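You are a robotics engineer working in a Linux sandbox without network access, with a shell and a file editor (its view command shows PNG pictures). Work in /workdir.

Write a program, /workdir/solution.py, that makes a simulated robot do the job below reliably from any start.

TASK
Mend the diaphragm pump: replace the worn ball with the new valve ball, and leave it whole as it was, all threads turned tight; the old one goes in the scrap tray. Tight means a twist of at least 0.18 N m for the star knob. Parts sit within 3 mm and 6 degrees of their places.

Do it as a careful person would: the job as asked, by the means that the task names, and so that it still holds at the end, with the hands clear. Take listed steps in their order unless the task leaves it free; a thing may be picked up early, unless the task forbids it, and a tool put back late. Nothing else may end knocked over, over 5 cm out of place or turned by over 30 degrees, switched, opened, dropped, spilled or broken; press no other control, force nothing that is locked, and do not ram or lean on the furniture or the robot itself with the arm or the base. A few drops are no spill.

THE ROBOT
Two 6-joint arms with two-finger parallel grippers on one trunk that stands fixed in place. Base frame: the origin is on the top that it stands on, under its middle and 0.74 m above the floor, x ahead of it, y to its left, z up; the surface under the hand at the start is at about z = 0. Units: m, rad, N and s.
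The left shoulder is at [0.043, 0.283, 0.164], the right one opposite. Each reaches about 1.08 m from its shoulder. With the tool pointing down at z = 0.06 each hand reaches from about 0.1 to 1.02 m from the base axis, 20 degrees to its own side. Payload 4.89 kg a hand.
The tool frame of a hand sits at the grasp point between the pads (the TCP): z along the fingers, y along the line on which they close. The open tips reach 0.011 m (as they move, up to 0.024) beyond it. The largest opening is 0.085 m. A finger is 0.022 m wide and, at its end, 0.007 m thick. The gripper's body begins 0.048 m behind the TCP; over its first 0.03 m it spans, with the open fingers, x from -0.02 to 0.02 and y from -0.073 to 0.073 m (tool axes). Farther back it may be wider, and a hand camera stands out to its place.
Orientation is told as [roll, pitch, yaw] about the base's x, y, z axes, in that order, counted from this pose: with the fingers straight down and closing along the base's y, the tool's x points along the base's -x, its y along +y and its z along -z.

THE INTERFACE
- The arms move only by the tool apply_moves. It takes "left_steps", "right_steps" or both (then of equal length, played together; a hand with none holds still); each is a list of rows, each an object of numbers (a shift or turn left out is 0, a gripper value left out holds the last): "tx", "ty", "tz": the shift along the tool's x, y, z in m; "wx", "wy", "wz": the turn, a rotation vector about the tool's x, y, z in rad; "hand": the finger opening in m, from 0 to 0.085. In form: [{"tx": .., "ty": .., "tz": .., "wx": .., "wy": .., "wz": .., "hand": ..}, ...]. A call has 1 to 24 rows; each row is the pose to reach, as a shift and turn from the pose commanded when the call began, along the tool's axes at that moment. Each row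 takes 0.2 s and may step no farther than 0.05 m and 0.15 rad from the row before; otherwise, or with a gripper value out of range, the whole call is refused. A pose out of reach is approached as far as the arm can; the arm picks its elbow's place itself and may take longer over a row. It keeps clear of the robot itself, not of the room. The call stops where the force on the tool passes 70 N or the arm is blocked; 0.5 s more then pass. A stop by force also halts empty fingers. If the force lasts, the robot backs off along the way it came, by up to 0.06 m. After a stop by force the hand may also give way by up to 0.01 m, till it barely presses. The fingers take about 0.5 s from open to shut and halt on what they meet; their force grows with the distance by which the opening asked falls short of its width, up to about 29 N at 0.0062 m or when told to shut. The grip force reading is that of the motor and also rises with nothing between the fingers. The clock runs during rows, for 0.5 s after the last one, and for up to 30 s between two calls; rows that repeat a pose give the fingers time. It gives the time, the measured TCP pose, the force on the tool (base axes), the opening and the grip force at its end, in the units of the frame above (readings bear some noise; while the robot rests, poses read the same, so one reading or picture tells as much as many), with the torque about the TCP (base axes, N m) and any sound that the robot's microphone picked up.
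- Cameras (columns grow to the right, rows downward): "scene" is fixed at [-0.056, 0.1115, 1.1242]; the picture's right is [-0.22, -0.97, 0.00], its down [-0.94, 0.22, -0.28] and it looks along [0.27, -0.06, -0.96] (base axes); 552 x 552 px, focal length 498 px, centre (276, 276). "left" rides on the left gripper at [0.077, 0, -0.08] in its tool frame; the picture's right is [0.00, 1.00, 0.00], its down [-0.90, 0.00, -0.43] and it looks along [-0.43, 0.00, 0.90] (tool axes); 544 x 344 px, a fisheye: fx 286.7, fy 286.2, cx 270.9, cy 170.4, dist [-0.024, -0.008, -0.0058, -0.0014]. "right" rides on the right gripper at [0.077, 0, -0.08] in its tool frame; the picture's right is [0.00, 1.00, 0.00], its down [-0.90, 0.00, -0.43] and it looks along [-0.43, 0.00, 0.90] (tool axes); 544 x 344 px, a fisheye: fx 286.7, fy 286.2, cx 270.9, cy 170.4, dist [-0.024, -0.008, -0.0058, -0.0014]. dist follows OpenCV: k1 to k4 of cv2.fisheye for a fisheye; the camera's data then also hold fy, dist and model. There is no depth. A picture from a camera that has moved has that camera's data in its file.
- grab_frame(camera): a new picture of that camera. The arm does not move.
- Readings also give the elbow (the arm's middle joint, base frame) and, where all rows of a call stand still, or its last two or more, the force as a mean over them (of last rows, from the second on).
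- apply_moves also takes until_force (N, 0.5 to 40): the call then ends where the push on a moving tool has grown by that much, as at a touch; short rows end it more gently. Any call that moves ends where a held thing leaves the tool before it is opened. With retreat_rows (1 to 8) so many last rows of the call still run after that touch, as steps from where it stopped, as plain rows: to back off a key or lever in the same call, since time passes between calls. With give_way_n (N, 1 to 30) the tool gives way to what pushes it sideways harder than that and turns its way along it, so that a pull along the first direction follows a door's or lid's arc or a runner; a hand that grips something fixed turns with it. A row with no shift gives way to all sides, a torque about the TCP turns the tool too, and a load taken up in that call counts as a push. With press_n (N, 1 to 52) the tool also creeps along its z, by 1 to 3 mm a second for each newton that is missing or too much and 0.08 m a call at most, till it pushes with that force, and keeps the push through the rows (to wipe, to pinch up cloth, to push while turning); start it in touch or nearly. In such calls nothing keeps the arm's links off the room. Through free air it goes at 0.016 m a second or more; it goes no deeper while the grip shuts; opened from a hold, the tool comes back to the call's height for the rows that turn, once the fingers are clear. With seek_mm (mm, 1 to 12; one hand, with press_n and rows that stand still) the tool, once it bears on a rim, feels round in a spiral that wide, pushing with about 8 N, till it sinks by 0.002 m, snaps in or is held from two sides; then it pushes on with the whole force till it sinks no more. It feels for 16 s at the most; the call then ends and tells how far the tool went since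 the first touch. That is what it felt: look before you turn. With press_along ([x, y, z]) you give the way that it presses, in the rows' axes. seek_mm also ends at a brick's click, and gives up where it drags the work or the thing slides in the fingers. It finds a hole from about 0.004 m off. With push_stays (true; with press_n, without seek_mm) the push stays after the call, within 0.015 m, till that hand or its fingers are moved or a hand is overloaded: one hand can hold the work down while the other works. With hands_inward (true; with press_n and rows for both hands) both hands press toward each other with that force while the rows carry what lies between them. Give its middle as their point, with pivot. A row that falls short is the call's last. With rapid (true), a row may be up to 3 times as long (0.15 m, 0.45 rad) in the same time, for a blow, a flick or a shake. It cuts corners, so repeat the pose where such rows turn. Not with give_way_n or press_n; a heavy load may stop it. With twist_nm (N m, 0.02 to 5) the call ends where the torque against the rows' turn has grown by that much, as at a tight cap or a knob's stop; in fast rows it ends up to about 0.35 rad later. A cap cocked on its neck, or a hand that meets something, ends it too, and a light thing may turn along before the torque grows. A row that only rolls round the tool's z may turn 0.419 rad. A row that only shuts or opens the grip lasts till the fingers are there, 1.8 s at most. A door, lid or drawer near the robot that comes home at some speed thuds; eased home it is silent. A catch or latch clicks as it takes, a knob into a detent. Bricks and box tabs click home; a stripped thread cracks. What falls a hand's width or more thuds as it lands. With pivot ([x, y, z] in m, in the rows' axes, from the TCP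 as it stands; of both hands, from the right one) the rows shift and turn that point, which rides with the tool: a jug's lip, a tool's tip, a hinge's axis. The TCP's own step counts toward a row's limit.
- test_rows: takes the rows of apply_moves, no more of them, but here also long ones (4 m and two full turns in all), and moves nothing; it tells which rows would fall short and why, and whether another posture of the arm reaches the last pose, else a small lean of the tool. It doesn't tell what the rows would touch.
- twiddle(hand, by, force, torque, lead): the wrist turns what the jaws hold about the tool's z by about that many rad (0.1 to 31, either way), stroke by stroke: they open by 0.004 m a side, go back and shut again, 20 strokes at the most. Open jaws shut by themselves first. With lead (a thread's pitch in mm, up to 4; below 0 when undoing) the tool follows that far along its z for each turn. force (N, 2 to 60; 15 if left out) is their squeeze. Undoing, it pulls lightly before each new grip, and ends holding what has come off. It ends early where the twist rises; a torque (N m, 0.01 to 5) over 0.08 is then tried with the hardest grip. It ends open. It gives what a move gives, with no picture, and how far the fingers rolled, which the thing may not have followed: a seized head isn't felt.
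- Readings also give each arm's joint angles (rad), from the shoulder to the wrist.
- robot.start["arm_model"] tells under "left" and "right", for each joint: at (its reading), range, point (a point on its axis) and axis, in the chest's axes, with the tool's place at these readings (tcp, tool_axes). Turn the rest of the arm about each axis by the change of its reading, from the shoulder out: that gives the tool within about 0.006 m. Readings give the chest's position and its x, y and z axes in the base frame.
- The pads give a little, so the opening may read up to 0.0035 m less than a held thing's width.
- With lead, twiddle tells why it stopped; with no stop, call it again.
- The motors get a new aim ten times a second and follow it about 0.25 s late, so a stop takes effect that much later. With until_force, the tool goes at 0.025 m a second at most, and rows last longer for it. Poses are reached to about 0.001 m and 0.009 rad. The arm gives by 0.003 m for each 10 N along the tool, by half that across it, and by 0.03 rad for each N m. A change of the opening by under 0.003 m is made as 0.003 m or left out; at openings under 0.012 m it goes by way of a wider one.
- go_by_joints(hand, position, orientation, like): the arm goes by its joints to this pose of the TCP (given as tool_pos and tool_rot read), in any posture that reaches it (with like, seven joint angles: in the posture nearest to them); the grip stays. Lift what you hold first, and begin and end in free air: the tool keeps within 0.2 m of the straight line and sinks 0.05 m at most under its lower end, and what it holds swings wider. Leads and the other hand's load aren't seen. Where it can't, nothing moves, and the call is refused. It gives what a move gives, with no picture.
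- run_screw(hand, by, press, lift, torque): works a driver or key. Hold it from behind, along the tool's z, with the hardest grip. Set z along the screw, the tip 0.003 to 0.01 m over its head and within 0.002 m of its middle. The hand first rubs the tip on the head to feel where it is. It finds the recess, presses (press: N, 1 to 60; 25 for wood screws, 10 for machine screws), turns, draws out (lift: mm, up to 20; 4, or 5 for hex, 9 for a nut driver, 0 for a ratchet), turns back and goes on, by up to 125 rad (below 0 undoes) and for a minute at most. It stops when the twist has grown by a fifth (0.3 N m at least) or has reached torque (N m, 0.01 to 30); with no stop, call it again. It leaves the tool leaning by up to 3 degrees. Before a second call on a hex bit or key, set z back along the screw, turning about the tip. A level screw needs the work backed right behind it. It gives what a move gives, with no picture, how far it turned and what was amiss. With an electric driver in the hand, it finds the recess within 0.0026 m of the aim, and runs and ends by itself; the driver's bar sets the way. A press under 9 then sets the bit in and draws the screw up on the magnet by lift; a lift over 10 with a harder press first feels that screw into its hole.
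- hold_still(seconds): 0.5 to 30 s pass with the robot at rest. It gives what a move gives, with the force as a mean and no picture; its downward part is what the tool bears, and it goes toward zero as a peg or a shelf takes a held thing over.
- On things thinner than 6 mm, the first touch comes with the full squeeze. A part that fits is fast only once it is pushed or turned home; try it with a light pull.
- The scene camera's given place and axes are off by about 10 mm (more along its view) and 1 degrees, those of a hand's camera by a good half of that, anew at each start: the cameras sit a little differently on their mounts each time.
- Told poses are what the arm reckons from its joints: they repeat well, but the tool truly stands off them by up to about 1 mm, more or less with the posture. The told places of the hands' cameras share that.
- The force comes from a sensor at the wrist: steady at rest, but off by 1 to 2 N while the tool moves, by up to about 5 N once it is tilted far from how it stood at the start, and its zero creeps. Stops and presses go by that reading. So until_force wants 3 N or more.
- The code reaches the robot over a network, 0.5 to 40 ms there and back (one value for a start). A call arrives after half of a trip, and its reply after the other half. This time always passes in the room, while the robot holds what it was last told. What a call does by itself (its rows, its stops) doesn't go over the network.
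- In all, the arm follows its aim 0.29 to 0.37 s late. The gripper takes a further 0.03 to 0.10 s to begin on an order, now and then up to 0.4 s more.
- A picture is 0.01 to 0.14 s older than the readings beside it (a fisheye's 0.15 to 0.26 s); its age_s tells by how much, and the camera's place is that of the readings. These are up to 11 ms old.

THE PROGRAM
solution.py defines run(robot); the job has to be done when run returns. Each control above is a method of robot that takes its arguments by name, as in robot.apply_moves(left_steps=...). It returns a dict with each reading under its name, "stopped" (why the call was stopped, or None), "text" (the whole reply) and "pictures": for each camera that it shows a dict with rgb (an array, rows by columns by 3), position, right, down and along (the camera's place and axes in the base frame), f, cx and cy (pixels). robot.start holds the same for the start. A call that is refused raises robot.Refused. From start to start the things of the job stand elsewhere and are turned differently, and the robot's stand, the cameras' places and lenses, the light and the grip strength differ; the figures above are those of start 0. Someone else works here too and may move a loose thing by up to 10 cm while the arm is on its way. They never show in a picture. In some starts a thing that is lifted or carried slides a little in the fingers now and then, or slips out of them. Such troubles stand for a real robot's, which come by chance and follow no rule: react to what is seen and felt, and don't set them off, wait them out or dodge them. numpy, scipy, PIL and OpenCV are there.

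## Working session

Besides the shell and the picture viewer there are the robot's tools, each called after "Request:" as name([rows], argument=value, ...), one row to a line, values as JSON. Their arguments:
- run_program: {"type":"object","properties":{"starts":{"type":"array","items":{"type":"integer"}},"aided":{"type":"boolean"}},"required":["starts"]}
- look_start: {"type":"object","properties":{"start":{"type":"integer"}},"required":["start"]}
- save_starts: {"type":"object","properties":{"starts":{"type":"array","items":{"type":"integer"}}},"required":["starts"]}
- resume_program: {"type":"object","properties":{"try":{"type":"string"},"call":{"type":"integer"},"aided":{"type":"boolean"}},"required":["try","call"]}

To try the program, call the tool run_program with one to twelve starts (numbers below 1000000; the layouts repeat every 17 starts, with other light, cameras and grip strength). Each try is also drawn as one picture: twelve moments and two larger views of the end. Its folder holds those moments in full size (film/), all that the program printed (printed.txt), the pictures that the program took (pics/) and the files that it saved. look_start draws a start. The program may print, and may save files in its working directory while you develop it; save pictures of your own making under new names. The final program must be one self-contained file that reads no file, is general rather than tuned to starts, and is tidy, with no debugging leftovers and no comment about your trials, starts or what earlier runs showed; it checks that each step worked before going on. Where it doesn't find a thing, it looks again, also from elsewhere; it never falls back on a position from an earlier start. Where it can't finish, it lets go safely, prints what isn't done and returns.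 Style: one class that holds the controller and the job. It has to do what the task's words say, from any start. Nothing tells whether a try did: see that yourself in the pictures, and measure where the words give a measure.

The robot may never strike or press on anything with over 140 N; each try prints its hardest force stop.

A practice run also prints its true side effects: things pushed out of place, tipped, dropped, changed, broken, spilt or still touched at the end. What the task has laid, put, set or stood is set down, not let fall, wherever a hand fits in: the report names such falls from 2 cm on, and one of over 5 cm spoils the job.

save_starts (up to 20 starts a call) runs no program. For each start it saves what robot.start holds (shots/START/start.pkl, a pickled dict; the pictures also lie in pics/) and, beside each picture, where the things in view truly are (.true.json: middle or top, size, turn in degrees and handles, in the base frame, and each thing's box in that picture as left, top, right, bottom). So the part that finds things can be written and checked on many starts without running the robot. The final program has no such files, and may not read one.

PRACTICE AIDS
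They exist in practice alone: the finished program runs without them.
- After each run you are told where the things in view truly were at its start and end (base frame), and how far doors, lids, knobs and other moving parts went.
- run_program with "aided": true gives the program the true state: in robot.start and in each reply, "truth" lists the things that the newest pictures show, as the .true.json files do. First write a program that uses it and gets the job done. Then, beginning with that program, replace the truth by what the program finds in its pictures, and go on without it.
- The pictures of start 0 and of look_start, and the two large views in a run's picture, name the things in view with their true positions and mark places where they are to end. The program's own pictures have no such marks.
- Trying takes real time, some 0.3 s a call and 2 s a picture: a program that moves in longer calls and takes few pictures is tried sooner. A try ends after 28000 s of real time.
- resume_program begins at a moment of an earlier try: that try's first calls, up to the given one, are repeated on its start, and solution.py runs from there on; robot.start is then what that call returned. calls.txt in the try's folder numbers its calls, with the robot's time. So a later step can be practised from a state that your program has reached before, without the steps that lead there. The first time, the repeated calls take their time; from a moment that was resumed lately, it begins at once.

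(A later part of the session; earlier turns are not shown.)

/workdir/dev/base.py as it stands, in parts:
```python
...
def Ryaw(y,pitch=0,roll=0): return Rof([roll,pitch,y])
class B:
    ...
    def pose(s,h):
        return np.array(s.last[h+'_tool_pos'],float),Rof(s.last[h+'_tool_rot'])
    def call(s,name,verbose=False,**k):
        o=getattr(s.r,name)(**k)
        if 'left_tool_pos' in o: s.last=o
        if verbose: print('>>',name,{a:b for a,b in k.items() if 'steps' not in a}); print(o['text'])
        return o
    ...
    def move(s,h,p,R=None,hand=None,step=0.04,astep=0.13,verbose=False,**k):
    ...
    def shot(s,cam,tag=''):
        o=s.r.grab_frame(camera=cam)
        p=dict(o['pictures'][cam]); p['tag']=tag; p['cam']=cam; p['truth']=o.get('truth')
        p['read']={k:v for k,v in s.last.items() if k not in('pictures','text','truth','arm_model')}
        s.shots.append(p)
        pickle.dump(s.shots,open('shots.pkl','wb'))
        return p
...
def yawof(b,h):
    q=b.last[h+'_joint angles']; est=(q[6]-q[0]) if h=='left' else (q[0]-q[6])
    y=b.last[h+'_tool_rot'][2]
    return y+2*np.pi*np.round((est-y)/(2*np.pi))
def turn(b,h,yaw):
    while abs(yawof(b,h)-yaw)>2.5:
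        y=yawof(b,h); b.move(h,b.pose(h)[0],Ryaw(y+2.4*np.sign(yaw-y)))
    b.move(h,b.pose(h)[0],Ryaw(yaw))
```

```bash
cd /workdir; cut -c1-400 runs/008_start0/printed.txt | sed 's/left_//g; s/ q \[.*\] t / t /; s/the force on the tool changed.*as the tool got/TOUCH/; s/stop None//' | grep -v -E "^right|^chest"; tail -2 runs/008_start0/calls.txt
```

```text
move left [0.2018 0.173  0.0956] err [-5.6  9.1 -1.3] [-1.46 -0.34 -2.69]  F [-19.3, 44.8, 7.8] w 0.0 t 502.1
move left [0.169 0.148 0.2  ] err [ 18.3  25.5 -72.5] [-0.57 -0.85 -1.94] stop stopped in row 3 (left hand): the force on the tool passed its limit at 98 N (the readings are from after the stop); the commanded pose is now the measured one F [-8.6, 11.8, 6.2] w 0.0 t 503.1
move left [0.169 0.148 0.2  ] err [ 4.6 -0.4 -9.9] [0.8  0.16 0.63]  F [0.4, 0.3, -0.3] w 0.0 t 504.2
move left [0.169 0.148 0.185] err [3.8 0.  4. ] [0.76 0.26 0.63] stop stopped in row 5 (left hand): TOUCH F [0.5, 0.5, 0.5] w 0.0 t 505.7
pressed 0.004 [0.1729, 0.1479, 0.1889] [0.002, -0.014, 1.911] F [-0.5, 1.7, 6.3] T [-0.06, 0.11, 0.01] w 0.0 None [('clock', 507.6)]
    T star knob [0.279, -0.09, 0.011] yaw 73.0 tilt 0 [0.0, 0.022]
move left [0.168 0.148 0.2  ] err [-1.3  0.6 -1.9] [-0.25  0.03 -0.29]  F [-0.1, 0.1, -0.1] w 0.0 t 508.5
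move left [0.168 0.148 0.2  ] err [ 0.9 -0.1  0.2] [-0.25  0.03 -0.29]  F [0.0, 0.2, -0.3] w 0.0 t 509.4
move left [0.168 0.148 0.185] err [-0.1 -0.3  3.7] [ 0.15 -0.07  0.11] stop stopped in row 15 (left hand): TOUCH F [0.5, 0.4, 1.3] w 0.0 t 512.9
pressed 0.003 [0.1679, 0.1477, 0.1887] [-0.002, -0.002, 1.902] F [-0.8, 1.5, 6.2] T [-0.05, 0.05, 0.01] w 0.0 None [('clock', 514.8)]
    T star knob [0.279, -0.09, 0.011] yaw 73.0 tilt 0 [0.0, 0.022]
move left [0.167 0.148 0.2  ] err [-0.4  0.1 -2. ] [ 0.15 -0.07  0.11]  F [-0.1, 0.3, 0.0] w 0.0 t 515.7
move left [0.167 0.148 0.2  ] err [ 0.7 -0.3  0. ] [ 0.15 -0.07  0.11]  F [0.1, 0.3, -0.1] w 0.0 t 516.6
move left [0.167 0.148 0.185] err [0.1 0.  3.8] [-0.33  0.07  0.11] stop stopped in row 15 (left hand): TOUCH F [0.2, 0.4, 1.1] w 0.0 t 520.1
pressed 0.002 [0.1671, 0.148, 0.1888] [0.003, 0.005, 1.902] F [-1.0, 1.2, 6.2] T [-0.01, 0.04, 0.01] w 0.0 None [('clock', 522.0)]
    T star knob [0.279, -0.09, 0.011] yaw 73.0 tilt 0 [0.0, 0.022]
move left [0.166 0.148 0.2  ] err [-0.3  0.4 -1.6] [ 0.15 -0.07 -0.34]  F [0.2, 0.6, -0.2] w 0.0 t 522.9
move left [0.166 0.148 0.2  ] err [-0.1  0.3 -0.4] [ 0.15 -0.07  0.17]  F [0.1, 0.2, -0.5] w 0.0 t 523.8
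move left [0.166 0.148 0.185] err [ 0.6 -0.5  3.7] [-0.22  0.11  0.11] stop stopped in row 14 (left hand): TOUCH F [0.2, 0.1, 0.6] w 0.0 t 527.1
pressed 0.001 [0.1666, 0.1475, 0.1887] [0.003, 0.003, 1.902] F [-0.4, 1.0, 6.1] T [0.04, 0.11, -0.02] w 0.0 None [('clock', 529.0)]
    T star knob [0.279, -0.09, 0.011] yaw 73.0 tilt 0 [0.0, 0.022]
move left [0.165 0.148 0.2  ] err [-0.8 -0.1 -1.9] [ 0.2  -0.05  0.11]  F [0.0, 0.3, 0.2] w 0.0 t 529.9
move left [0.165 0.148 0.2  ] err [ 0.3 -0.5 -0.1] [-0.2   0.05 -0.17]  F [0.2, 0.3, 0.1] w 0.0 t 530.8
move left [0.165 0.148 0.185] err [0.5 0.4 3.6] [-0.15  0.07 -0.17] stop stopped in row 14 (left hand): TOUCH F [0.3, 0.4, 1.3] w 0.0 t 534.1
pressed 0 [0.1655, 0.1484, 0.1886] [0.002, 0.002, 1.897] F [-0.5, 1.3, 6.3] T [-0.03, 0.09, 0.0] w 0.0 None [('clock', 536.0)]
    T star knob [0.279, -0.09, 0.011] yaw 73.0 tilt 0 [0.0, 0.022]
move left [0.167 0.148 0.2  ] err [-0.7  0.1 -1.4] [ 0.2  -0.05  0.23]  F [0.2, 0.6, -0.2] w 0.0 t 536.9
move left [0.167 0.148 0.185] err [ 0.3 -0.2  3.8] [0.16 0.06 0.17] stop stopped in row 12 (left hand): TOUCH F [-0.1, 0.1, 1.2] w 0.0 t 539.9
turned 0.002 [0.1674, 0.1475, 0.1888] [-0.002, -0.002, -0.705] F [-0.8, -1.8, 4.3] T [-0.09, 0.07, 0.02] w 0.0 None [('clock', 542.2)]
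    T star knob [0.279, -0.09, 0.011] yaw 73.0 tilt 0 [0.0, 0.022]
turned 0.002 [0.1679, 0.1481, 0.1889] [-0.004, 0.0, 2.979] F [-0.5, -0.4, 4.2] T [-0.05, -0.04, 0.01] w 0.0 None [('clock', 544.5)]
    T star knob [0.279, -0.09, 0.011] yaw 73.0 tilt 0 [0.0, 0.022]
move left [0.1679 0.1481 0.1949] err [-0.3  0.1 -1.1] [0.02 0.11 0.23]  F [-0.4, -0.1, -0.3] w 0.0 t 546.6
    T star knob [0.279, -0.09, 0.011] yaw 73.0 tilt 0 [0.0, 0.022]
move left [0.1679 0.1481 0.2009] err [-0.2 -0.2  0.3] [-0.11  0.02 -0.17]  F [0.3, 0.0, -0.1] w 0.0 t 547.6
move left [0.1677 0.1479 0.2012] err [ 0.1  0.  -0.3] [0.   0.   0.07]  F [-0.2, -0.1, 0.1] w 0.0 t 552.1
move left [0.1678 0.1479 0.2009] err [ 0.3 -0.1  0.4] [0.01 0.11 0.23]  F [0.2, 0.2, -0.1] w 0.0 t 556.6
move left [0.1681 0.1478 0.2013] err [-0.4  0.1 -0.1] [ 0.06 -0.16 -0.06]  F [0.2, 0.8, 0.4] w 0.0 t 558.1
move left [0.165 0.148 0.2  ] err [-0.3 -0.1  0. ] [ 0.06 -0.16 -0.17]  F [0.4, 0.5, 0.1] w 0.0 t 559.0
move left [0.165 0.148 0.185] err [-0.1 -0.2  3.8] [ 0.06 -0.16 -0.17] stop stopped in row 14 (left hand): TOUCH F [0.3, 0.3, 0.6] w 0.0 t 562.3
turned 0 [0.1649, 0.148, 0.1888] [-0.007, 0.0, -0.702] F [-0.3, 0.5, 3.8] T [0.01, 0.06, 0.03] w 0.0 None [('clock', 564.8)]
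    T star knob [0.279, -0.09, 0.011] yaw 73.0 tilt 0 [0.0, 0.022]
turned 0 [0.1649, 0.148, 0.1888] [0.0, -0.004, 2.978] F [-0.6, 0.7, 4.3] T [0.0, 0.01, 0.02] w 0.0 None [('clock', 567.1)]
    T star knob [0.279, -0.09, 0.011] yaw 73.0 tilt 0 [0.0, 0.022]
move left [0.1649 0.148  0.1948] err [-0.3  0.  -1.6] [-0.07 -0.05  0.29]  F [0.5, 0.4, -0.2] w 0.0 t 569.3
    T star knob [0.279, -0.09, 0.011] yaw 73.0 tilt 0 [0.0, 0.022]
move left [0.1649 0.148  0.2008] err [ 0.4 -0.3  0.3] [-0.07 -0.1   0.29]  F [-0.2, 0.5, -0.3] w 0.0 t 570.2
move left [0.1653 0.1477 0.2011] err [-0.3  0.1 -0.4] [-0.04 -0.32 -0.16]  F [-0.3, -0.4, -0.5] w 0.0 t 574.7
move left [0.165  0.1478 0.2007] err [ 0.4 -0.2 -0.1] [0.02 0.23 0.11]  F [-0.2, 0.3, -0.1] w 0.0 t 579.2
move left [0.1654 0.1476 0.2006] err [0.  0.1 0.1] [-0.07  0.22 -0.29]  F [0.2, 0.6, 0.1] w 0.0 t 580.6
move left [0.1649 0.148  0.1888] err [1.9 1.7 7.1] [ -0.37  -0.07 -35.69]  F [-0.1, -0.3, 0.4] w 0.0 t 582.3
tw [0.1668, 0.1497, 0.1959] [0.004, 0.0, 2.353] F [-0.2, -0.3, 0.8] T [0.01, -0.04, 0.0] w 0.0 the jaws are shut, and hold nothing [('clock', 584.5), ('fingers rolled', 0.0), ('strokes', 0)]
    T star knob [0.279, -0.09, 0.011] yaw 73.0 tilt 0 [0.0, 0.022]
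clock: 584.5
tool_pos: [0.1668, 0.1497, 0.1959]
tool_rot: [0.004, 0.0, 2.353]
force: [-0.2, -0.3, 0.8]
mean force: [-0.2, -0.26, 0.66]
ft_torque: [0.01, -0.04, 0.0]
gripper_width: 0.0
gripper_force: 23.9
joint angles: [0.712, -0.557, 0.0, 2.351, 1.792, 1.567, 3.065]
elbow: [-0.115, 0.561, 0.5251]
stops so far: 3, the hardest at 98 N
fingers rolled: 0.0
strokes: 0
stopped: the jaws are shut, and hold nothing
266 584.5 s twiddle
267 584.5 s grab_frame
```

```bash
cd /workdir; ls runs/008_start0/film; diff <(head -213 runs/007_start0/calls.txt) <(head -213 runs/008_start0/calls.txt) | head -20; cat runs/008_start0/pics/000_left.json; python3 -c "
import cv2
a=cv2.imread('runs/008_start0/film.png'); cv2.imwrite('v/a.png',a[:600])"
```

```text
00_430s.png
01_454s.png
02_454s.png
03_478s.png
04_478s.png
05_503s.png
06_503s.png
07_530s.png
08_530s.png
09_558s.png
10_558s.png
11_585s.png
168,213c168,213
< 168 448.4 s apply_moves
< 169 449.5 s apply_moves
< 170 449.5 s grab_frame
< 171 450.8 s apply_moves
< 172 450.8 s grab_frame
< 173 452.8 s apply_moves
< 174 452.8 s grab_frame
< 175 454.2 s apply_moves
< 176 454.2 s grab_frame
< 177 455.4 s apply_moves
< 178 455.4 s grab_frame
< 179 456.5 s apply_moves
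< 180 456.6 s grab_frame
< 181 457.7 s apply_moves
< 182 459.1 s apply_moves
< 183 460.6 s apply_moves
< 184 460.7 s grab_frame
< 185 461.8 s apply_moves
< 186 464.2 s apply_movescat: runs/008_start0/pics/000_left.json: No such file or directory
```

View /workdir/v/a.png

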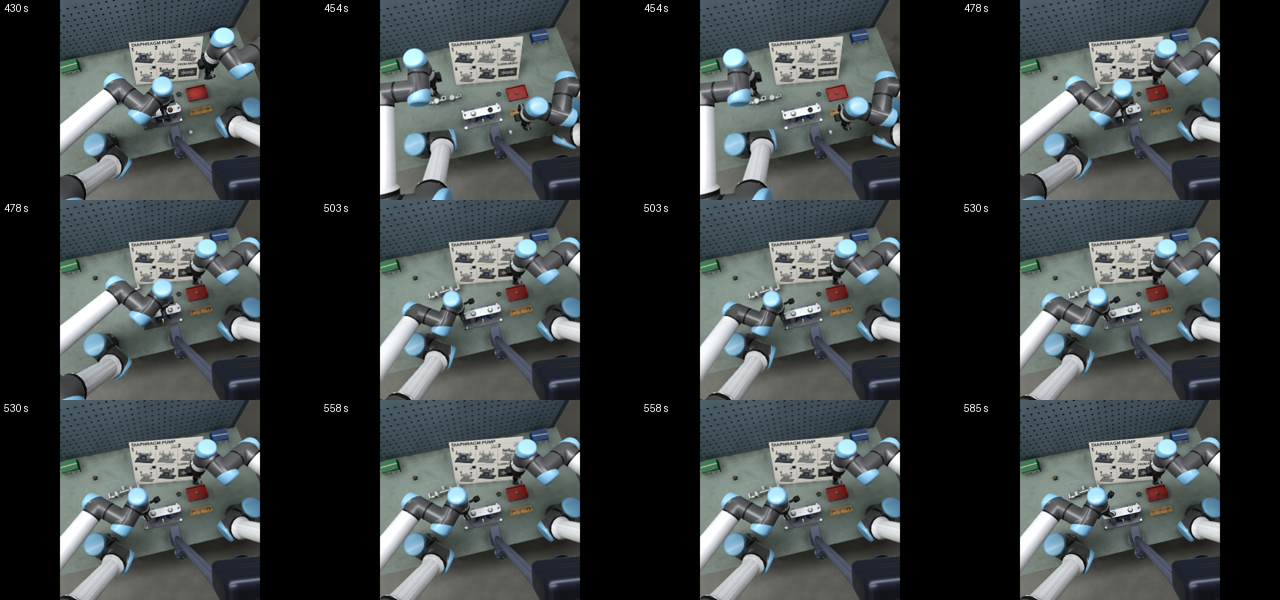

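```bash
cd /workdir; paste <(sed -n '165,214p' runs/007_start0/calls.txt) <(sed -n '165,214p' runs/008_start0/calls.txt) | grep apply | awk '{print $1,$2,$6,$6-$2}' | tr '\n' ';'; ls runs/008_start0/pics | head -5
```

```text
165 444.4 444.4 0;167 446.1 446.1 0;168 448.4 449.0 0.6;169 449.5 450.1 0.6;171 450.8 451.7 0.9;173 452.8 453.8 1;175 454.2 455.1 0.9;177 455.4 456.2 0.8;179 456.5 457.3 0.8;181 457.7 458.4 0.7;182 459.1 460.1 1;183 460.6 461.6 1;185 461.8 462.7 0.9;186 464.2 464.7 0.5;188 465.3 465.8 0.5;189 466.4 466.9 0.5;191 468.2 468.6 0.4;192 469.9 470.3 0.4;193 471.0 471.4 0.4;194 472.3 473.1 0.8;195 474.0 474.8 0.8;196 476.1 477.1 1;198 477.0 478.0 1;199 480.5 481.5 1;201 484.0 485.0 1;203 485.1 486.3 1.2;204 486.2 487.4 1.2;206 489.6 490.8 1.2;207 490.8 492.0 1.2;209 492.0 493.2 1.2;210 493.7 494.0 0.3;212 495.4 495.3 -0.1;213 497.6 497.4 -0.2;249_left.json
249_left.png
254_left.json
254_left.png
259_left.json
```

```bash
cd /workdir; cat >> dev/base.py <<'EOF'
def find(p,name,near):
    c=[t for t in p['truth'] if t['name']==name]
    return min(c,key=lambda t:np.hypot(t['centre'][0]-near[0],t['centre'][1]-near[1]))
def show(p,name,near):
    t=find(p,name,near); print('    T',name,t['centre'],'yaw',t['yaw'],'tilt',t['tilt'],t['foot_top_z'])
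def brief(o,h,tag):
    print(tag,o[h+'_tool_pos'],o[h+'_tool_rot'],'F',o[h+'_force'],'T',o[h+'_ft_torque'],'w',o[h+'_gripper_width'],o['stopped'],[ (k,v) for k,v in o.items() if not k.startswith(('left','right','chest','text','truth','pictures','stopped','stops so'))])
def spin(b,h,a,lead=0.0,step=0.41,**k):
    n=int(np.ceil(abs(a)/step))
    return b.call('apply_moves',**{h+'_steps':[{'wz':a*(i+1)/n,'tz':a*(i+1)/n*lead/(2*np.pi)} for i in range(n)]},**k)
EOF
cat > dev/e7.py <<'EOF'
def run(robot):
    b=B(robot); h='left'
    S=np.array([0.165,0.148,0]); R=Ryaw(-np.pi/2)
    b.move(h,S+[0,0,0.25],R,hand=0.046); turn(b,h,-np.pi/2-2*np.pi*0.3); b.move(h,S+[0,0,0.185])
    a=2*np.pi*0.9
    for k in range(8):
        b.call('apply_moves',left_steps=[{'hand':0.0}])
        o=spin(b,h,-a,0.0015); brief(o,h,'stroke')
        p,Q=b.pose(h)
        if k>=4:
            o=b.move(h,p+[0,0,0.004],Q,step=0.001,until_force=5); show(b.shot(h,'pull'),'star knob',S)
            if not o['stopped']: break
            b.move(h,p,Q)
        b.call('apply_moves',left_steps=[{'hand':0.046}]); spin(b,h,a)
    R=b.pose(h)[1]; R=Ryaw(1.9)
    b.move(h,S+[0,0,0.203],R)
    for d in (0.004,0.003,0.002,0.001,0.0):
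        b.move(h,S+[d,0,0.2],R); b.move(h,S+[d,0,0.2],R)
        b.move(h,S+[d,0,0.185],R,step=0.001,until_force=3)
        o=b.call('apply_moves',left_steps=[{}]*6,press_n=5); brief(o,h,'pressed %g'%d)
        show(b.shot(h,'d'),'star knob',S)
    for d in (0.002,0.0):
        b.move(h,S+[d,0,0.2],R)
        b.move(h,S+[d,0,0.185],R,step=0.001,until_force=3)
        for k in range(2):
            o=spin(b,h,2.6,press_n=4); brief(o,h,'turned %g'%d)
            show(b.shot(h,'d'),'star knob',S)
        p,Q=b.pose(h)
        o=b.move(h,p+[0,0,0.006],Q,step=0.001,until_force=5); show(b.shot(h,'pull'),'star knob',S)
        if o['stopped']: break
        b.move(h,p+[0,0,0.012],Q); spin(b,h,-5.2)
    b.move(h,p,Q)
    for i in range(4):
        o=b.call('twiddle',hand=h,by=31.0,force=20,lead=1.5,torque=0.3); brief(o,h,'tw'); show(b.shot(h,'tw'),'star knob',S)
        if o['stopped']: break
EOF
cat dev/base.py dev/e7.py > solution.py
cat > dev/pr.sh <<'EOF'
#!/bin/bash
cut -c1-${2:-330} $1/printed.txt | sed 's/left_//g; s/ q \[[^]]*\] t / t /; s/the force on the tool changed.*as the tool got/TOUCH/; s/stop None//' | grep -v -E "^right_|^chest"
EOF
chmod +x dev/pr.sh
```

```text
(no output)
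```

Request:
run_program(starts=[0], aided=true)

```text
start 0: the program ran to its end; ended at 258 s after 76 calls; force stops 0; side effects: none; picture: runs/009_start0/film.png
truly, at the start (base frame, m): valve ball middle [0.023, -0.101, 0.013], turned 16.0 degrees; outlet manifold middle [0.165, 0.05, 0.149], turned -90.0 degrees; star knob middle [0.165, 0.147, 0.167], turned -90.0 degrees; star knob middle [0.165, -0.049, 0.167], turned -90.0 degrees; scrap tray top [0.26, -0.21, 0.004], turned -90.0 degrees; leaflet middle [0.478, -0.053, 0.133], turned -97.0 degrees
truly, at the end (base frame, m): valve ball middle [0.023, -0.101, 0.013], turned 16.0 degrees; outlet manifold middle [0.165, 0.05, 0.149], turned -90.0 degrees; star knob middle [0.165, 0.149, 0.167], turned 91.0 degrees; star knob middle [0.165, -0.049, 0.167], turned -90.0 degrees; scrap tray top [0.26, -0.21, 0.004], turned -90.0 degrees; leaflet middle [0.478, -0.053, 0.133], turned -97.0 degrees; ball rest middle [0.14, -0.205, 0.006], turned -90.0 degrees; scrap tray middle [0.26, -0.21, 0.014], turned -90.0 degrees
ve left [0.165 0.148 0.185] err [ 0.3 -0.8  9.1] [-0.18  0.18 -0.23] stop stopped in row 8 (left hand): the force on the tool changed by as much as was asked; the commanded pose now lies on the row's line, as far along as the tool got F [0.6, -0.7, 0.1] w 0.0344 q [0.723, -0.55, 0.0, 2.353, 1.803, 1.567, 2.618] t 106.3
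pressed 0 [0.1653, 0.1473, 0.1941] [0.004, 0.003, 1.896] F [-2.1, -3.0, 5.2] T [0.02, 0.03, 0.03] w 0.0344 None [('clock', 108.2)]
    T star knob [0.166, 0.148, 0.176] yaw -1.0 tilt 0 [0.164, 0.187]
move left [0.167 0.148 0.2  ] err [-0.5  1.2 -1.9] [ 0.2  -0.05  0.23] stop None F [0.0, 0.0, -0.5] w 0.0344 q [0.721, -0.553, 0.0, 2.344, 1.789, 1.573, 2.625] t 109.1
move left [0.167 0.148 0.185] err [-2.  -1.  10.2] [-0.48  0.69 -0.06] stop stopped in row 6 (left hand): the force on the tool changed by as much as was asked; the commanded pose now lies on the row's line, as far along as the tool got F [2.0, -1.7, 0.4] w 0.0347 q [0.716, -0.552, 0.0, 2.349, 1.794, 1.557, 2.615] t 110.8
turned 0.002 [0.1645, 0.1487, 0.1938] [0.0, 0.012, -0.698] F [2.6, 7.8, 3.2] T [0.42, -0.16, 0.04] w 0.0344 None [('clock', 112.9)]
    T star knob [0.164, 0.148, 0.175] yaw -150.0 tilt 0 [0.164, 0.186]
turned 0.002 [0.166, 0.1477, 0.1929] [-0.003, -0.004, 2.986] F [8.6, 5.5, 2.1] T [0.09, -0.28, 0.02] w 0.0344 None [('clock', 115.1)]
    T star knob [0.165, 0.149, 0.174] yaw 61.0 tilt 0 [0.163, 0.185]
move left [0.166  0.1477 0.1989] err [ 0.  0. -6.] [-0.05  0.07 -0.29] stop stopped in row 4 (left hand): the force on the tool changed by as much as was asked; the commanded pose now lies on the row's line, as far along as the tool got F [4.6, 2.4, 0.1] w 0.0344 q [0.723, -0.545, 0.0, 2.351, 1.801, 1.571, -2.58] t 116.5
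    T star knob [0.165, 0.149, 0.174] yaw 61.0 tilt 0 [0.163, 0.185]
move left [0.166  0.1477 0.1929] err [0. 0. 0.] [ 0.07  0.05 -0.29] stop None F [8.0, 1.6, -0.2] w 0.0344 q [0.723, -0.545, 0.0, 2.353, 1.801, 1.571, -2.58] t 117.4
tw [0.1651, 0.1481, 0.1891] [0.006, -0.012, 2.986] F [-0.2, 0.0, 0.3] T [0.0, -0.04, 0.01] w 0.0509 None [('clock', 183.7), ('fingers rolled', 15.708), ('strokes', 6)]
    T star knob [0.165, 0.147, 0.171] yaw -120.0 tilt 0 [0.16, 0.182]
tw [0.1648, 0.1477, 0.1853] [-0.012, -0.003, -2.014] F [0.1, 0.5, 0.2] T [-0.09, 0.01, 0.02] w 0.0509 the twist at the wrist rose to the torque asked for [('clock', 258.0), ('fingers rolled', 14.923), ('strokes', 7)]
    T star knob [0.165, 0.149, 0.167] yaw 91.0 tilt 0 [0.156, 0.178]
```

```bash
cd /workdir; dev/pr.sh runs/009_start0 420 | grep -v "0.2  ]"
```

```text
move left [0.165 0.148 0.25 ] err [-0.7  0.2  0.5] [ 0.29 -0.12 -0.18]  F [0.7, 0.2, 0.2] w 0.0464 t 3.3
move left [0.1643 0.1482 0.2505] err [-0.1 -0.1 -0.5] [-0.16  0.05  0.32]  F [0.3, -0.3, -0.3] w 0.0464 t 7.0
move left [0.165 0.148 0.185] err [ 0.5 -0.4  0.7] [0.03 0.11 0.  ]  F [0.5, -0.1, 0.3] w 0.0464 t 8.1
stroke [0.1654, 0.1473, 0.1872] [0.0, 0.003, 2.201] F [0.4, -4.3, -1.5] T [0.12, 0.01, -0.03] w 0.0344 None [('clock', 13.3)]
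stroke [0.1652, 0.1476, 0.1883] [0.0, 0.002, 2.197] F [0.5, 0.4, -0.2] T [0.0, -0.01, -0.03] w 0.0344 None [('clock', 23.1)]
stroke [0.1654, 0.1475, 0.1894] [0.0, 0.002, 2.198] F [0.7, 0.5, -0.5] T [0.0, 0.05, -0.02] w 0.0344 None [('clock', 33.0)]
stroke [0.1653, 0.1477, 0.1909] [0.0, 0.001, 2.201] F [0.3, 0.6, -0.1] T [0.01, -0.04, -0.05] w 0.0344 None [('clock', 42.1)]
stroke [0.1652, 0.1477, 0.1921] [0.0, 0.002, 2.201] F [1.1, 0.2, 0.1] T [0.04, 0.06, -0.04] w 0.0344 None [('clock', 51.9)]
move left [0.1652 0.1477 0.1961] err [ 0.  0. -4.] [-0.07  0.09 -0.11] stop stopped in row 4 (left hand): TOUCH F [0.1, 0.3, -0.5] w 0.0344 t 53.3
    T star knob [0.165, 0.149, 0.174] yaw 89.0 tilt 0 [0.163, 0.185]
move left [0.1652 0.1477 0.1921] err [0. 0. 0.] [-0.07  0.09 -0.  ]  F [0.1, 0.1, 0.1] w 0.0344 t 54.2
stroke [0.165, 0.1479, 0.1936] [0.001, 0.0, 2.206] F [-0.1, 0.2, -0.3] T [-0.02, -0.03, -0.02] w 0.0344 None [('clock', 64.2)]
move left [0.165  0.1479 0.1976] err [ 0.  0. -4.] [-0.03  0.05 -0.11] stop stopped in row 4 (left hand): TOUCH F [-0.4, 0.3, -1.0] w 0.0344 t 65.5
    T star knob [0.165, 0.149, 0.175] yaw 54.0 tilt 0 [0.164, 0.186]
move left [0.165  0.1479 0.1936] err [0. 0. 0.] [-0.03  0.05 -0.11]  F [0.0, 0.3, -0.4] w 0.0344 t 66.4
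stroke [0.1654, 0.1479, 0.1948] [0.0, 0.005, 2.204] F [-0.1, 0.0, 0.0] T [-0.02, -0.01, 0.0] w 0.0344 None [('clock', 76.2)]
move left [0.1654 0.1479 0.1988] err [-0.2 -0.1 -0.1] [0. 0. 0.]  F [0.1, 0.0, -0.9] w 0.0344 t 77.9
    T star knob [0.166, 0.149, 0.18] yaw 17.0 tilt 0 [0.169, 0.191]
move left [0.165 0.148 0.203] err [ 0.4 -0.5  0.4] [-0.18  0.18  0.34]  F [0.0, -0.1, -1.2] w 0.0344 t 79.3
move left [0.169 0.148 0.185] err [ 0.4 -0.2  9.3] [-0.31 -0.35 -0.17] stop stopped in row 8 (left hand): TOUCH F [-0.2, 0.0, 0.8] w 0.0344 t 83.2
pressed 0.004 [0.1694, 0.1478, 0.1943] [-0.003, 0.005, 1.897] F [-0.4, 0.4, 3.2] T [0.0, 0.04, 0.01] w 0.0344 None [('clock', 85.1)]
    T star knob [0.17, 0.148, 0.176] yaw 0.0 tilt 0 [0.165, 0.187]
move left [0.168 0.148 0.185] err [0.1 0.1 9.3] [ 0.24 -0.34 -0.17] stop stopped in row 8 (left hand): TOUCH F [0.0, -0.3, 0.4] w 0.0344 t 89.2
pressed 0.003 [0.1682, 0.148, 0.1943] [-0.007, -0.002, 1.897] F [-0.6, 0.5, 3.3] T [-0.01, 0.01, 0.0] w 0.0344 None [('clock', 91.0)]
    T star knob [0.169, 0.149, 0.176] yaw 0.0 tilt 0 [0.165, 0.187]
move left [0.167 0.148 0.185] err [-1.6 -0.9 10.5] [-0.04  0.47  0.12] stop stopped in row 7 (left hand): TOUCH F [-1.0, -1.1, -0.2] w 0.0347 t 94.8
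pressed 0.002 [0.1652, 0.1472, 0.1942] [0.007, 0.0, 1.902] F [-5.5, -1.4, 5.8] T [-0.15, 0.24, 0.01] w 0.0344 None [('clock', 96.7)]
    T star knob [0.166, 0.148, 0.176] yaw 0.0 tilt 0 [0.165, 0.187]
move left [0.166 0.148 0.185] err [-0.4 -0.8 11.1] [ 0.    0.   -0.23] stop stopped in row 7 (left hand): TOUCH F [0.1, 0.3, -0.8] w 0.0344 t 100.5
pressed 0.001 [0.1655, 0.1472, 0.194] [0.005, 0.002, 1.897] F [-5.5, -1.9, 5.9] T [0.0, 0.17, 0.03] w 0.0344 None [('clock', 102.4)]
    T star knob [0.166, 0.148, 0.176] yaw -1.0 tilt 0 [0.165, 0.187]
move left [0.165 0.148 0.185] err [ 0.3 -0.8  9.1] [-0.18  0.18 -0.23] stop stopped in row 8 (left hand): TOUCH F [0.6, -0.7, 0.1] w 0.0344 t 106.3
pressed 0 [0.1653, 0.1473, 0.1941] [0.004, 0.003, 1.896] F [-2.1, -3.0, 5.2] T [0.02, 0.03, 0.03] w 0.0344 None [('clock', 108.2)]
    T star knob [0.166, 0.148, 0.176] yaw -1.0 tilt 0 [0.164, 0.187]
move left [0.167 0.148 0.185] err [-2.  -1.  10.2] [-0.48  0.69 -0.06] stop stopped in row 6 (left hand): TOUCH F [2.0, -1.7, 0.4] w 0.0347 t 110.8
turned 0.002 [0.1645, 0.1487, 0.1938] [0.0, 0.012, -0.698] F [2.6, 7.8, 3.2] T [0.42, -0.16, 0.04] w 0.0344 None [('clock', 112.9)]
    T star knob [0.164, 0.148, 0.175] yaw -150.0 tilt 0 [0.164, 0.186]
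turned 0.002 [0.166, 0.1477, 0.1929] [-0.003, -0.004, 2.986] F [8.6, 5.5, 2.1] T [0.09, -0.28, 0.02] w 0.0344 None [('clock', 115.1)]
    T star knob [0.165, 0.149, 0.174] yaw 61.0 tilt 0 [0.163, 0.185]
move left [0.166  0.1477 0.1989] err [ 0.  0. -6.] [-0.05  0.07 -0.29] stop stopped in row 4 (left hand): TOUCH F [4.6, 2.4, 0.1] w 0.0344 t 116.5
    T star knob [0.165, 0.149, 0.174] yaw 61.0 tilt 0 [0.163, 0.185]
move left [0.166  0.1477 0.1929] err [0. 0. 0.] [ 0.07  0.05 -0.29]  F [8.0, 1.6, -0.2] w 0.0344 t 117.4
tw [0.1651, 0.1481, 0.1891] [0.006, -0.012, 2.986] F [-0.2, 0.0, 0.3] T [0.0, -0.04, 0.01] w 0.0509 None [('clock', 183.7), ('fingers rolled', 15.708), ('strokes', 6)]
    T star knob [0.165, 0.147, 0.171] yaw -120.0 tilt 0 [0.16, 0.182]
tw [0.1648, 0.1477, 0.1853] [-0.012, -0.003, -2.014] F [0.1, 0.5, 0.2] T [-0.09, 0.01, 0.02] w 0.0509 the twist at the wrist rose to the torque asked for [('clock', 258.0), ('fingers rolled', 14.923), ('strokes', 7)]
    T star knob [0.165, 0.149, 0.167] yaw 91.0 tilt 0 [0.156, 0.178]
```

```bash
cd /workdir; cat > dev/e8.py <<'EOF'
def run(robot):
    b=B(robot); h='left'
    S=np.array([0.165,0.148,0]); R=Ryaw(-np.pi/2)
    b.move(h,S+[0,0,0.25],R,hand=0.046); b.move(h,S+[0,0,0.185])
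    def tq():
        o=b.call('hold_still',seconds=0.5); return round(yawof(b,h),3),o['left_ft_torque'][2],o['left_force'],o['left_gripper_width']
    print(tq()); b.call('apply_moves',left_steps=[{'hand':0.0}]); print('grip',tq())
    for k in range(10):
        spin(b,h,-0.02 if k<4 else -0.1); print('undo',tq())
    spin(b,h,-0.5,0.0015); print(tq())
    for k in range(30):
        spin(b,h,0.1 if k<8 else 0.04); t=tq(); print('do',t)
        if abs(t[1])>0.45: break
    b.call('apply_moves',left_steps=[{'hand':0.046}]); print('open',tq()); show(b.shot(h),'star knob',S)
    b.call('apply_moves',left_steps=[{'hand':0.0}]); print('grip',tq())
    for k in range(8):
        spin(b,h,-0.02 if k<4 else -0.1); print('undo',tq())
    spin(b,h,-0.8,0.0015); print(tq())
    o=spin(b,h,2.3,0.0015,step=0.1,twist_nm=0.25); brief(o,h,'twist'); print(tq())
    b.call('apply_moves',left_steps=[{'hand':0.046}]); print('open',tq()); show(b.shot(h),'star knob',S)
    o=b.call('twiddle',hand=h,by=3.0,force=20,lead=1.5,torque=0.3); brief(o,h,'tw'); show(b.shot(h,'tw'),'star knob',S)
EOF
cat dev/base.py dev/e8.py > solution.py
```

```text
(no output)
```

Request:
run_program(starts=[0,2], aided=true)

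```text
start 0: the program ran to its end; ended at 131 s after 117 calls; force stops 0; side effects: none; picture: runs/010_start0/film.png
truly, at the start (base frame, m): valve ball middle [0.023, -0.101, 0.013], turned 16.0 degrees; outlet manifold middle [0.165, 0.05, 0.149], turned -90.0 degrees; star knob middle [0.165, 0.147, 0.167], turned -90.0 degrees; star knob middle [0.165, -0.049, 0.167], turned -90.0 degrees; scrap tray top [0.26, -0.21, 0.004], turned -90.0 degrees; leaflet middle [0.478, -0.053, 0.133], turned -97.0 degrees
truly, at the end (base frame, m): valve ball middle [0.023, -0.101, 0.013], turned 16.0 degrees; outlet manifold middle [0.165, 0.05, 0.149], turned -90.0 degrees; star knob middle [0.165, 0.147, 0.167], turned -93.0 degrees; star knob middle [0.165, -0.049, 0.167], turned -90.0 degrees; scrap tray top [0.26, -0.21, 0.004], turned -90.0 degrees; leaflet middle [0.478, -0.053, 0.133], turned -97.0 degrees; ball rest middle [0.14, -0.205, 0.006], turned -90.0 degrees; scrap tray middle [0.26, -0.21, 0.014], turned -90.0 degrees
do (np.float64(-1.351), 0.01, [1.0, -1.2, -1.7], 0.0344)
do (np.float64(-1.393), -0.04, [0.2, -0.7, -3.9], 0.0344)
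do (np.float64(-1.428), 0.1, [1.9, -0.6, -4.7], 0.0344)
do (np.float64(-1.473), 0.1, [0.8, 0.8, -0.2], 0.0344)
do (np.float64(-1.508), -0.12, [-0.5, 0.9, 0.0], 0.0344)
do (np.float64(-1.552), 0.28, [1.1, -0.9, -2.0], 0.0344)
do (np.float64(-1.587), -0.13, [-0.6, -0.4, -2.2], 0.0344)
do (np.float64(-1.628), -0.07, [-0.6, 0.0, -2.2], 0.0344)
do (np.float64(-1.665), 0.35, [1.3, 0.5, -1.9], 0.0344)
do (np.float64(-1.707), 0.09, [0.2, 1.4, -0.2], 0.0344)
do (np.float64(-1.749), 0.27, [1.5, 0.4, -1.5], 0.0344)
do (np.float64(-1.791), -0.17, [-0.8, 0.0, -1.4], 0.0339)
do (np.float64(-1.829), -0.21, [-0.1, 1.7, -0.1], 0.0339)
do (np.float64(-1.873), 0.08, [1.6, -0.5, -0.9], 0.0336)
do (np.float64(-1.913), 0.1, [-0.1, -1.7, -2.1], 0.0333)
do (np.float64(-1.944), 0.2, [-1.0, -1.5, -0.2], 0.0328)
do (np.float64(-1.983), 0.32, [1.2, -3.2, -4.9], 0.0328)
do (np.float64(-2.019), 0.3, [-0.5, -5.6, -2.0], 0.0333)
do (np.float64(-2.061), 0.41, [-3.5, -2.3, -0.4], 0.0333)
open (np.float64(-2.072), 0.01, [0.3, -0.1, -0.1], 0.0456)
    T star knob [0.165, 0.147, 0.167] yaw -98.0 tilt 0 [0.156, 0.178]
grip (np.float64(-2.067), 0.17, [2.1, -1.8, -0.4], 0.0333)
undo (np.float64(-2.051), 0.01, [-0.9, -2.7, -0.1], 0.0333)
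undo (np.float64(-2.035), -0.01, [2.8, -1.5, -0.3], 0.0328)
undo (np.float64(-2.011), -0.08, [-0.3, 1.0, 0.0], 0.0328)
undo (np.float64(-1.999), -0.26, [0.7, -1.0, -2.6], 0.0328)
undo (np.float64(-1.89), 0.02, [0.9, -0.5, -2.6], 0.0328)
undo (np.float64(-1.789), -0.03, [-0.6, -0.8, -0.1], 0.0328)
undo (np.float64(-1.693), -0.02, [-0.4, 0.1, 0.1], 0.0328)
undo (np.float64(-1.595), 0.01, [-1.3, 0.8, 0.2], 0.0328)
(np.float64(-0.78), -0.03, [-0.5, 4.7, -0.2], 0.0328)
twist [0.1656, 0.1472, 0.1849] [0.002, 0.004, -1.868] F [-0.9, 1.3, 1.9] T [-0.06, 0.32, -0.24] w 0.0328 stopped in row 13 (left hand): the torque grew by the amount asked; the commanded pose is now the measured one [('clock', 115.2)]
(np.float64(-1.854), 0.16, [0.3, -0.1, -0.2], 0.0328)
open (np.float64(-1.854), 0.01, [-0.1, 0.3, -0.3], 0.0464)
    T star knob [0.165, 0.147, 0.167] yaw -89.0 tilt 0 [0.156, 0.178]
tw [0.1651, 0.1467, 0.184] [0.002, 0.004, -1.915] F [0.4, -0.3, -0.6] T [0.03, 0.06, 0.0] w 0.0483 the twist at the wrist rose to the torque asked for [('clock', 131.0), ('fingers rolled', 0.0), ('strokes', 2)]
    T star knob [0.165, 0.147, 0.167] yaw -93.0 tilt 0 [0.156, 0.178]

start 2: the program ran to its end; ended at 130 s after 117 calls; force stops 0; side effects: none; picture: runs/010_start2/film.png
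truly, at the start (base frame, m): valve ball middle [0.071, -0.13, 0.013], turned -61.0 degrees; outlet manifold middle [0.165, 0.05, 0.149], turned -90.0 degrees; star knob middle [0.165, 0.147, 0.167], turned -90.0 degrees; star knob middle [0.165, -0.049, 0.167], turned -90.0 degrees; scrap tray top [0.26, -0.21, 0.004], turned -90.0 degrees; leaflet middle [0.517, 0.139, 0.133], turned -83.0 degrees
truly, at the end (base frame, m): valve ball middle [0.071, -0.13, 0.013], turned -61.0 degrees; outlet manifold middle [0.165, 0.05, 0.149], turned -90.0 degrees; star knob middle [0.165, 0.147, 0.167], turned -95.0 degrees; star knob middle [0.165, -0.049, 0.167], turned -90.0 degrees; scrap tray top [0.26, -0.21, 0.004], turned -90.0 degrees; leaflet middle [0.517, 0.139, 0.133], turned -83.0 degrees; ball rest middle [0.14, -0.205, 0.006], turned -90.0 degrees; scrap tray middle [0.26, -0.21, 0.014], turned -90.0 degrees
), 0.02, [1.0, -0.6, 0.5], 0.0344)
do (np.float64(-1.354), 0.02, [1.4, -0.8, 0.2], 0.0344)
do (np.float64(-1.388), 0.04, [0.8, -0.4, 0.1], 0.0344)
do (np.float64(-1.433), 0.14, [1.9, 0.0, 0.3], 0.0344)
do (np.float64(-1.466), 0.14, [0.8, 0.0, 0.4], 0.0344)
do (np.float64(-1.512), 0.22, [0.8, -0.6, 0.2], 0.0344)
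do (np.float64(-1.548), -0.21, [-1.4, 0.0, 0.0], 0.0344)
do (np.float64(-1.592), 0.08, [-0.4, 0.3, 0.3], 0.0344)
do (np.float64(-1.625), 0.2, [-0.2, 0.8, 0.3], 0.0344)
do (np.float64(-1.667), -0.1, [-1.4, 0.6, 0.3], 0.0344)
do (np.float64(-1.709), -0.09, [-1.4, -0.1, 0.4], 0.0344)
do (np.float64(-1.749), -0.01, [-0.6, 0.8, 0.5], 0.0344)
do (np.float64(-1.789), 0.3, [0.8, 0.2, 0.1], 0.0344)
do (np.float64(-1.833), -0.28, [-0.5, 2.0, 1.5], 0.034)
do (np.float64(-1.871), 0.09, [1.4, -0.4, -0.2], 0.034)
do (np.float64(-1.913), 0.04, [1.7, -0.7, 0.0], 0.0337)
do (np.float64(-1.953), 0.01, [-0.1, -2.0, 0.2], 0.0331)
do (np.float64(-1.988), 0.21, [-1.6, 0.0, 2.4], 0.0328)
do (np.float64(-2.021), 0.02, [-1.4, -3.5, 0.4], 0.0328)
do (np.float64(-2.058), 0.28, [-2.1, -2.8, 1.2], 0.0328)
open (np.float64(-2.058), 0.0, [-0.3, 0.1, 0.1], 0.0464)
    T star knob [0.165, 0.147, 0.167] yaw -99.0 tilt 0 [0.156, 0.178]
grip (np.float64(-2.054), 0.1, [-2.4, 3.0, 3.2], 0.0328)
undo (np.float64(-2.052), -0.02, [1.8, -5.5, -0.2], 0.0328)
undo (np.float64(-2.039), 0.06, [2.2, -4.1, 1.2], 0.0328)
undo (np.float64(-2.016), -0.42, [0.2, -4.7, -0.1], 0.0328)
undo (np.float64(-1.991), -0.07, [1.2, -1.1, 0.0], 0.0328)
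undo (np.float64(-1.894), -0.18, [-0.1, 1.6, 2.0], 0.0328)
undo (np.float64(-1.789), 0.07, [-0.9, 1.5, 3.6], 0.0328)
undo (np.float64(-1.691), 0.02, [1.6, -0.4, 0.5], 0.0328)
undo (np.float64(-1.589), -0.03, [-0.3, -0.1, 1.7], 0.0328)
(np.float64(-0.785), 0.02, [2.6, 4.0, 1.9], 0.0328)
twist [0.1656, 0.1468, 0.1852] [0.0, 0.0, -1.892] F [0.6, 1.5, 2.6] T [-0.07, 0.43, -0.29] w 0.0328 stopped in row 13 (left hand): the torque grew by the amount asked; the commanded pose is now the measured one [('clock', 114.0)]
(np.float64(-1.88), 0.04, [1.3, -1.6, 0.5], 0.0328)
open (np.float64(-1.878), 0.01, [-0.6, 0.2, 0.7], 0.0464)
    T star knob [0.165, 0.147, 0.167] yaw -90.0 tilt 0 [0.156, 0.178]
tw [0.1653, 0.1464, 0.1854] [0.002, 0.0, -1.971] F [-0.6, 0.2, 0.1] T [-0.02, -0.07, 0.0] w 0.0484 the twist at the wrist rose to the torque asked for [('clock', 129.6), ('fingers rolled', 0.0), ('strokes', 2)]
    T star knob [0.165, 0.147, 0.167] yaw -95.0 tilt 0 [0.156, 0.178]
```

```bash
cd /workdir; ls runs; paste <(sed 's/np.float64//' runs/010_start0/printed.txt | cut -c1-70) <(sed 's/np.float64//' runs/011_start2/printed.txt| cut -c1-70); grep -h twist runs/010_start0/printed.txt
```

```text
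002_start0
003_start0
004_start0
005_start0
006_start0
007_start0
008_start0
009_start0
010_start0
010_start2
move left [0.165 0.148 0.25 ] err [-0.7  0.8  0.1] [-0.11 -0.11 -0.07]	
move left [0.165 0.148 0.185] err [ 0.1 -0.7  0. ] [0.   0.11 0.06] st	
((-1.571), 0.01, [0.5, -0.2, 0.6], 0.0464)	
grip ((-1.569), 0.07, [0.5, 0.4, 1.0], 0.0344)	
undo ((-1.551), -0.06, [0.1, 0.9, 1.5], 0.0344)	
undo ((-1.534), 0.24, [0.8, -0.2, 0.5], 0.0344)	
undo ((-1.513), -0.16, [-0.8, 0.1, 0.4], 0.0344)	
undo ((-1.49), -0.15, [-0.7, 0.4, 1.1], 0.0344)	
undo ((-1.391), -0.03, [-0.2, 0.7, 1.9], 0.0344)	
undo ((-1.292), 0.01, [1.5, -0.1, 0.6], 0.0344)	
undo ((-1.192), 0.02, [0.1, 0.5, 1.0], 0.0344)	
undo ((-1.094), -0.02, [0.9, -0.2, 0.4], 0.0344)	
undo ((-0.995), 0.04, [0.2, 1.2, 0.7], 0.0344)	
undo ((-0.888), -0.02, [0.0, -0.4, 0.8], 0.0344)	
((-0.391), 0.04, [0.7, 1.2, 0.3], 0.0344)	
do ((-0.488), 0.04, [-1.0, 0.6, 1.7], 0.0344)	
do ((-0.588), -0.01, [0.4, -0.8, 0.1], 0.0344)	
do ((-0.686), 0.02, [0.7, -1.2, 0.0], 0.0344)	
do ((-0.791), 0.01, [-1.0, 0.1, 1.1], 0.0344)	
do ((-0.888), 0.0, [0.5, -0.8, 0.1], 0.0344)	
do ((-0.993), 0.01, [-1.2, 0.2, 0.4], 0.0344)	
do ((-1.092), -0.01, [0.7, -0.6, -0.3], 0.0344)	
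do ((-1.194), 0.03, [0.1, -0.4, 0.0], 0.0344)	
do ((-1.229), -0.03, [-0.3, -0.3, 1.1], 0.0344)	
do ((-1.273), 0.03, [0.9, -0.7, 0.1], 0.0344)	
do ((-1.307), -0.01, [-1.4, 0.7, 1.5], 0.0344)	
do ((-1.351), 0.01, [1.0, -1.2, -1.7], 0.0344)	
do ((-1.393), -0.04, [0.2, -0.7, -3.9], 0.0344)	
do ((-1.428), 0.1, [1.9, -0.6, -4.7], 0.0344)	
do ((-1.473), 0.1, [0.8, 0.8, -0.2], 0.0344)	
do ((-1.508), -0.12, [-0.5, 0.9, 0.0], 0.0344)	
do ((-1.552), 0.28, [1.1, -0.9, -2.0], 0.0344)	
do ((-1.587), -0.13, [-0.6, -0.4, -2.2], 0.0344)	
do ((-1.628), -0.07, [-0.6, 0.0, -2.2], 0.0344)	
do ((-1.665), 0.35, [1.3, 0.5, -1.9], 0.0344)	
do ((-1.707), 0.09, [0.2, 1.4, -0.2], 0.0344)	
do ((-1.749), 0.27, [1.5, 0.4, -1.5], 0.0344)	
do ((-1.791), -0.17, [-0.8, 0.0, -1.4], 0.0339)	
do ((-1.829), -0.21, [-0.1, 1.7, -0.1], 0.0339)	
do ((-1.873), 0.08, [1.6, -0.5, -0.9], 0.0336)	
do ((-1.913), 0.1, [-0.1, -1.7, -2.1], 0.0333)	
do ((-1.944), 0.2, [-1.0, -1.5, -0.2], 0.0328)	
do ((-1.983), 0.32, [1.2, -3.2, -4.9], 0.0328)	
do ((-2.019), 0.3, [-0.5, -5.6, -2.0], 0.0333)	
do ((-2.061), 0.41, [-3.5, -2.3, -0.4], 0.0333)	
open ((-2.072), 0.01, [0.3, -0.1, -0.1], 0.0456)	
    T star knob [0.165, 0.147, 0.167] yaw -98.0 tilt 0 [0.156, 0.178]	
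grip ((-2.067), 0.17, [2.1, -1.8, -0.4], 0.0333)	
undo ((-2.051), 0.01, [-0.9, -2.7, -0.1], 0.0333)	
undo ((-2.035), -0.01, [2.8, -1.5, -0.3], 0.0328)	
undo ((-2.011), -0.08, [-0.3, 1.0, 0.0], 0.0328)	
undo ((-1.999), -0.26, [0.7, -1.0, -2.6], 0.0328)	
undo ((-1.89), 0.02, [0.9, -0.5, -2.6], 0.0328)	
undo ((-1.789), -0.03, [-0.6, -0.8, -0.1], 0.0328)	
undo ((-1.693), -0.02, [-0.4, 0.1, 0.1], 0.0328)	
undo ((-1.595), 0.01, [-1.3, 0.8, 0.2], 0.0328)	
((-0.78), -0.03, [-0.5, 4.7, -0.2], 0.0328)	
twist [0.1656, 0.1472, 0.1849] [0.002, 0.004, -1.868] F [-0.9, 1.3, 1.	
((-1.854), 0.16, [0.3, -0.1, -0.2], 0.0328)	
open ((-1.854), 0.01, [-0.1, 0.3, -0.3], 0.0464)	
    T star knob [0.165, 0.147, 0.167] yaw -89.0 tilt 0 [0.156, 0.178]	
tw [0.1651, 0.1467, 0.184] [0.002, 0.004, -1.915] F [0.4, -0.3, -0.6] 	
    T star knob [0.165, 0.147, 0.167] yaw -93.0 tilt 0 [0.156, 0.178]	
twist [0.1656, 0.1472, 0.1849] [0.002, 0.004, -1.868] F [-0.9, 1.3, 1.9] T [-0.06, 0.32, -0.24] w 0.0328 stopped in row 13 (left hand): the torque grew by the amount asked; the commanded pose is now the measured one [('clock', 115.2)]
tw [0.1651, 0.1467, 0.184] [0.002, 0.004, -1.915] F [0.4, -0.3, -0.6] T [0.03, 0.06, 0.0] w 0.0483 the twist at the wrist rose to the torque asked for [('clock', 131.0), ('fingers rolled', 0.0), ('strokes', 2)]sed: can't read runs/011_start2/printed.txt: No such file or directory
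```

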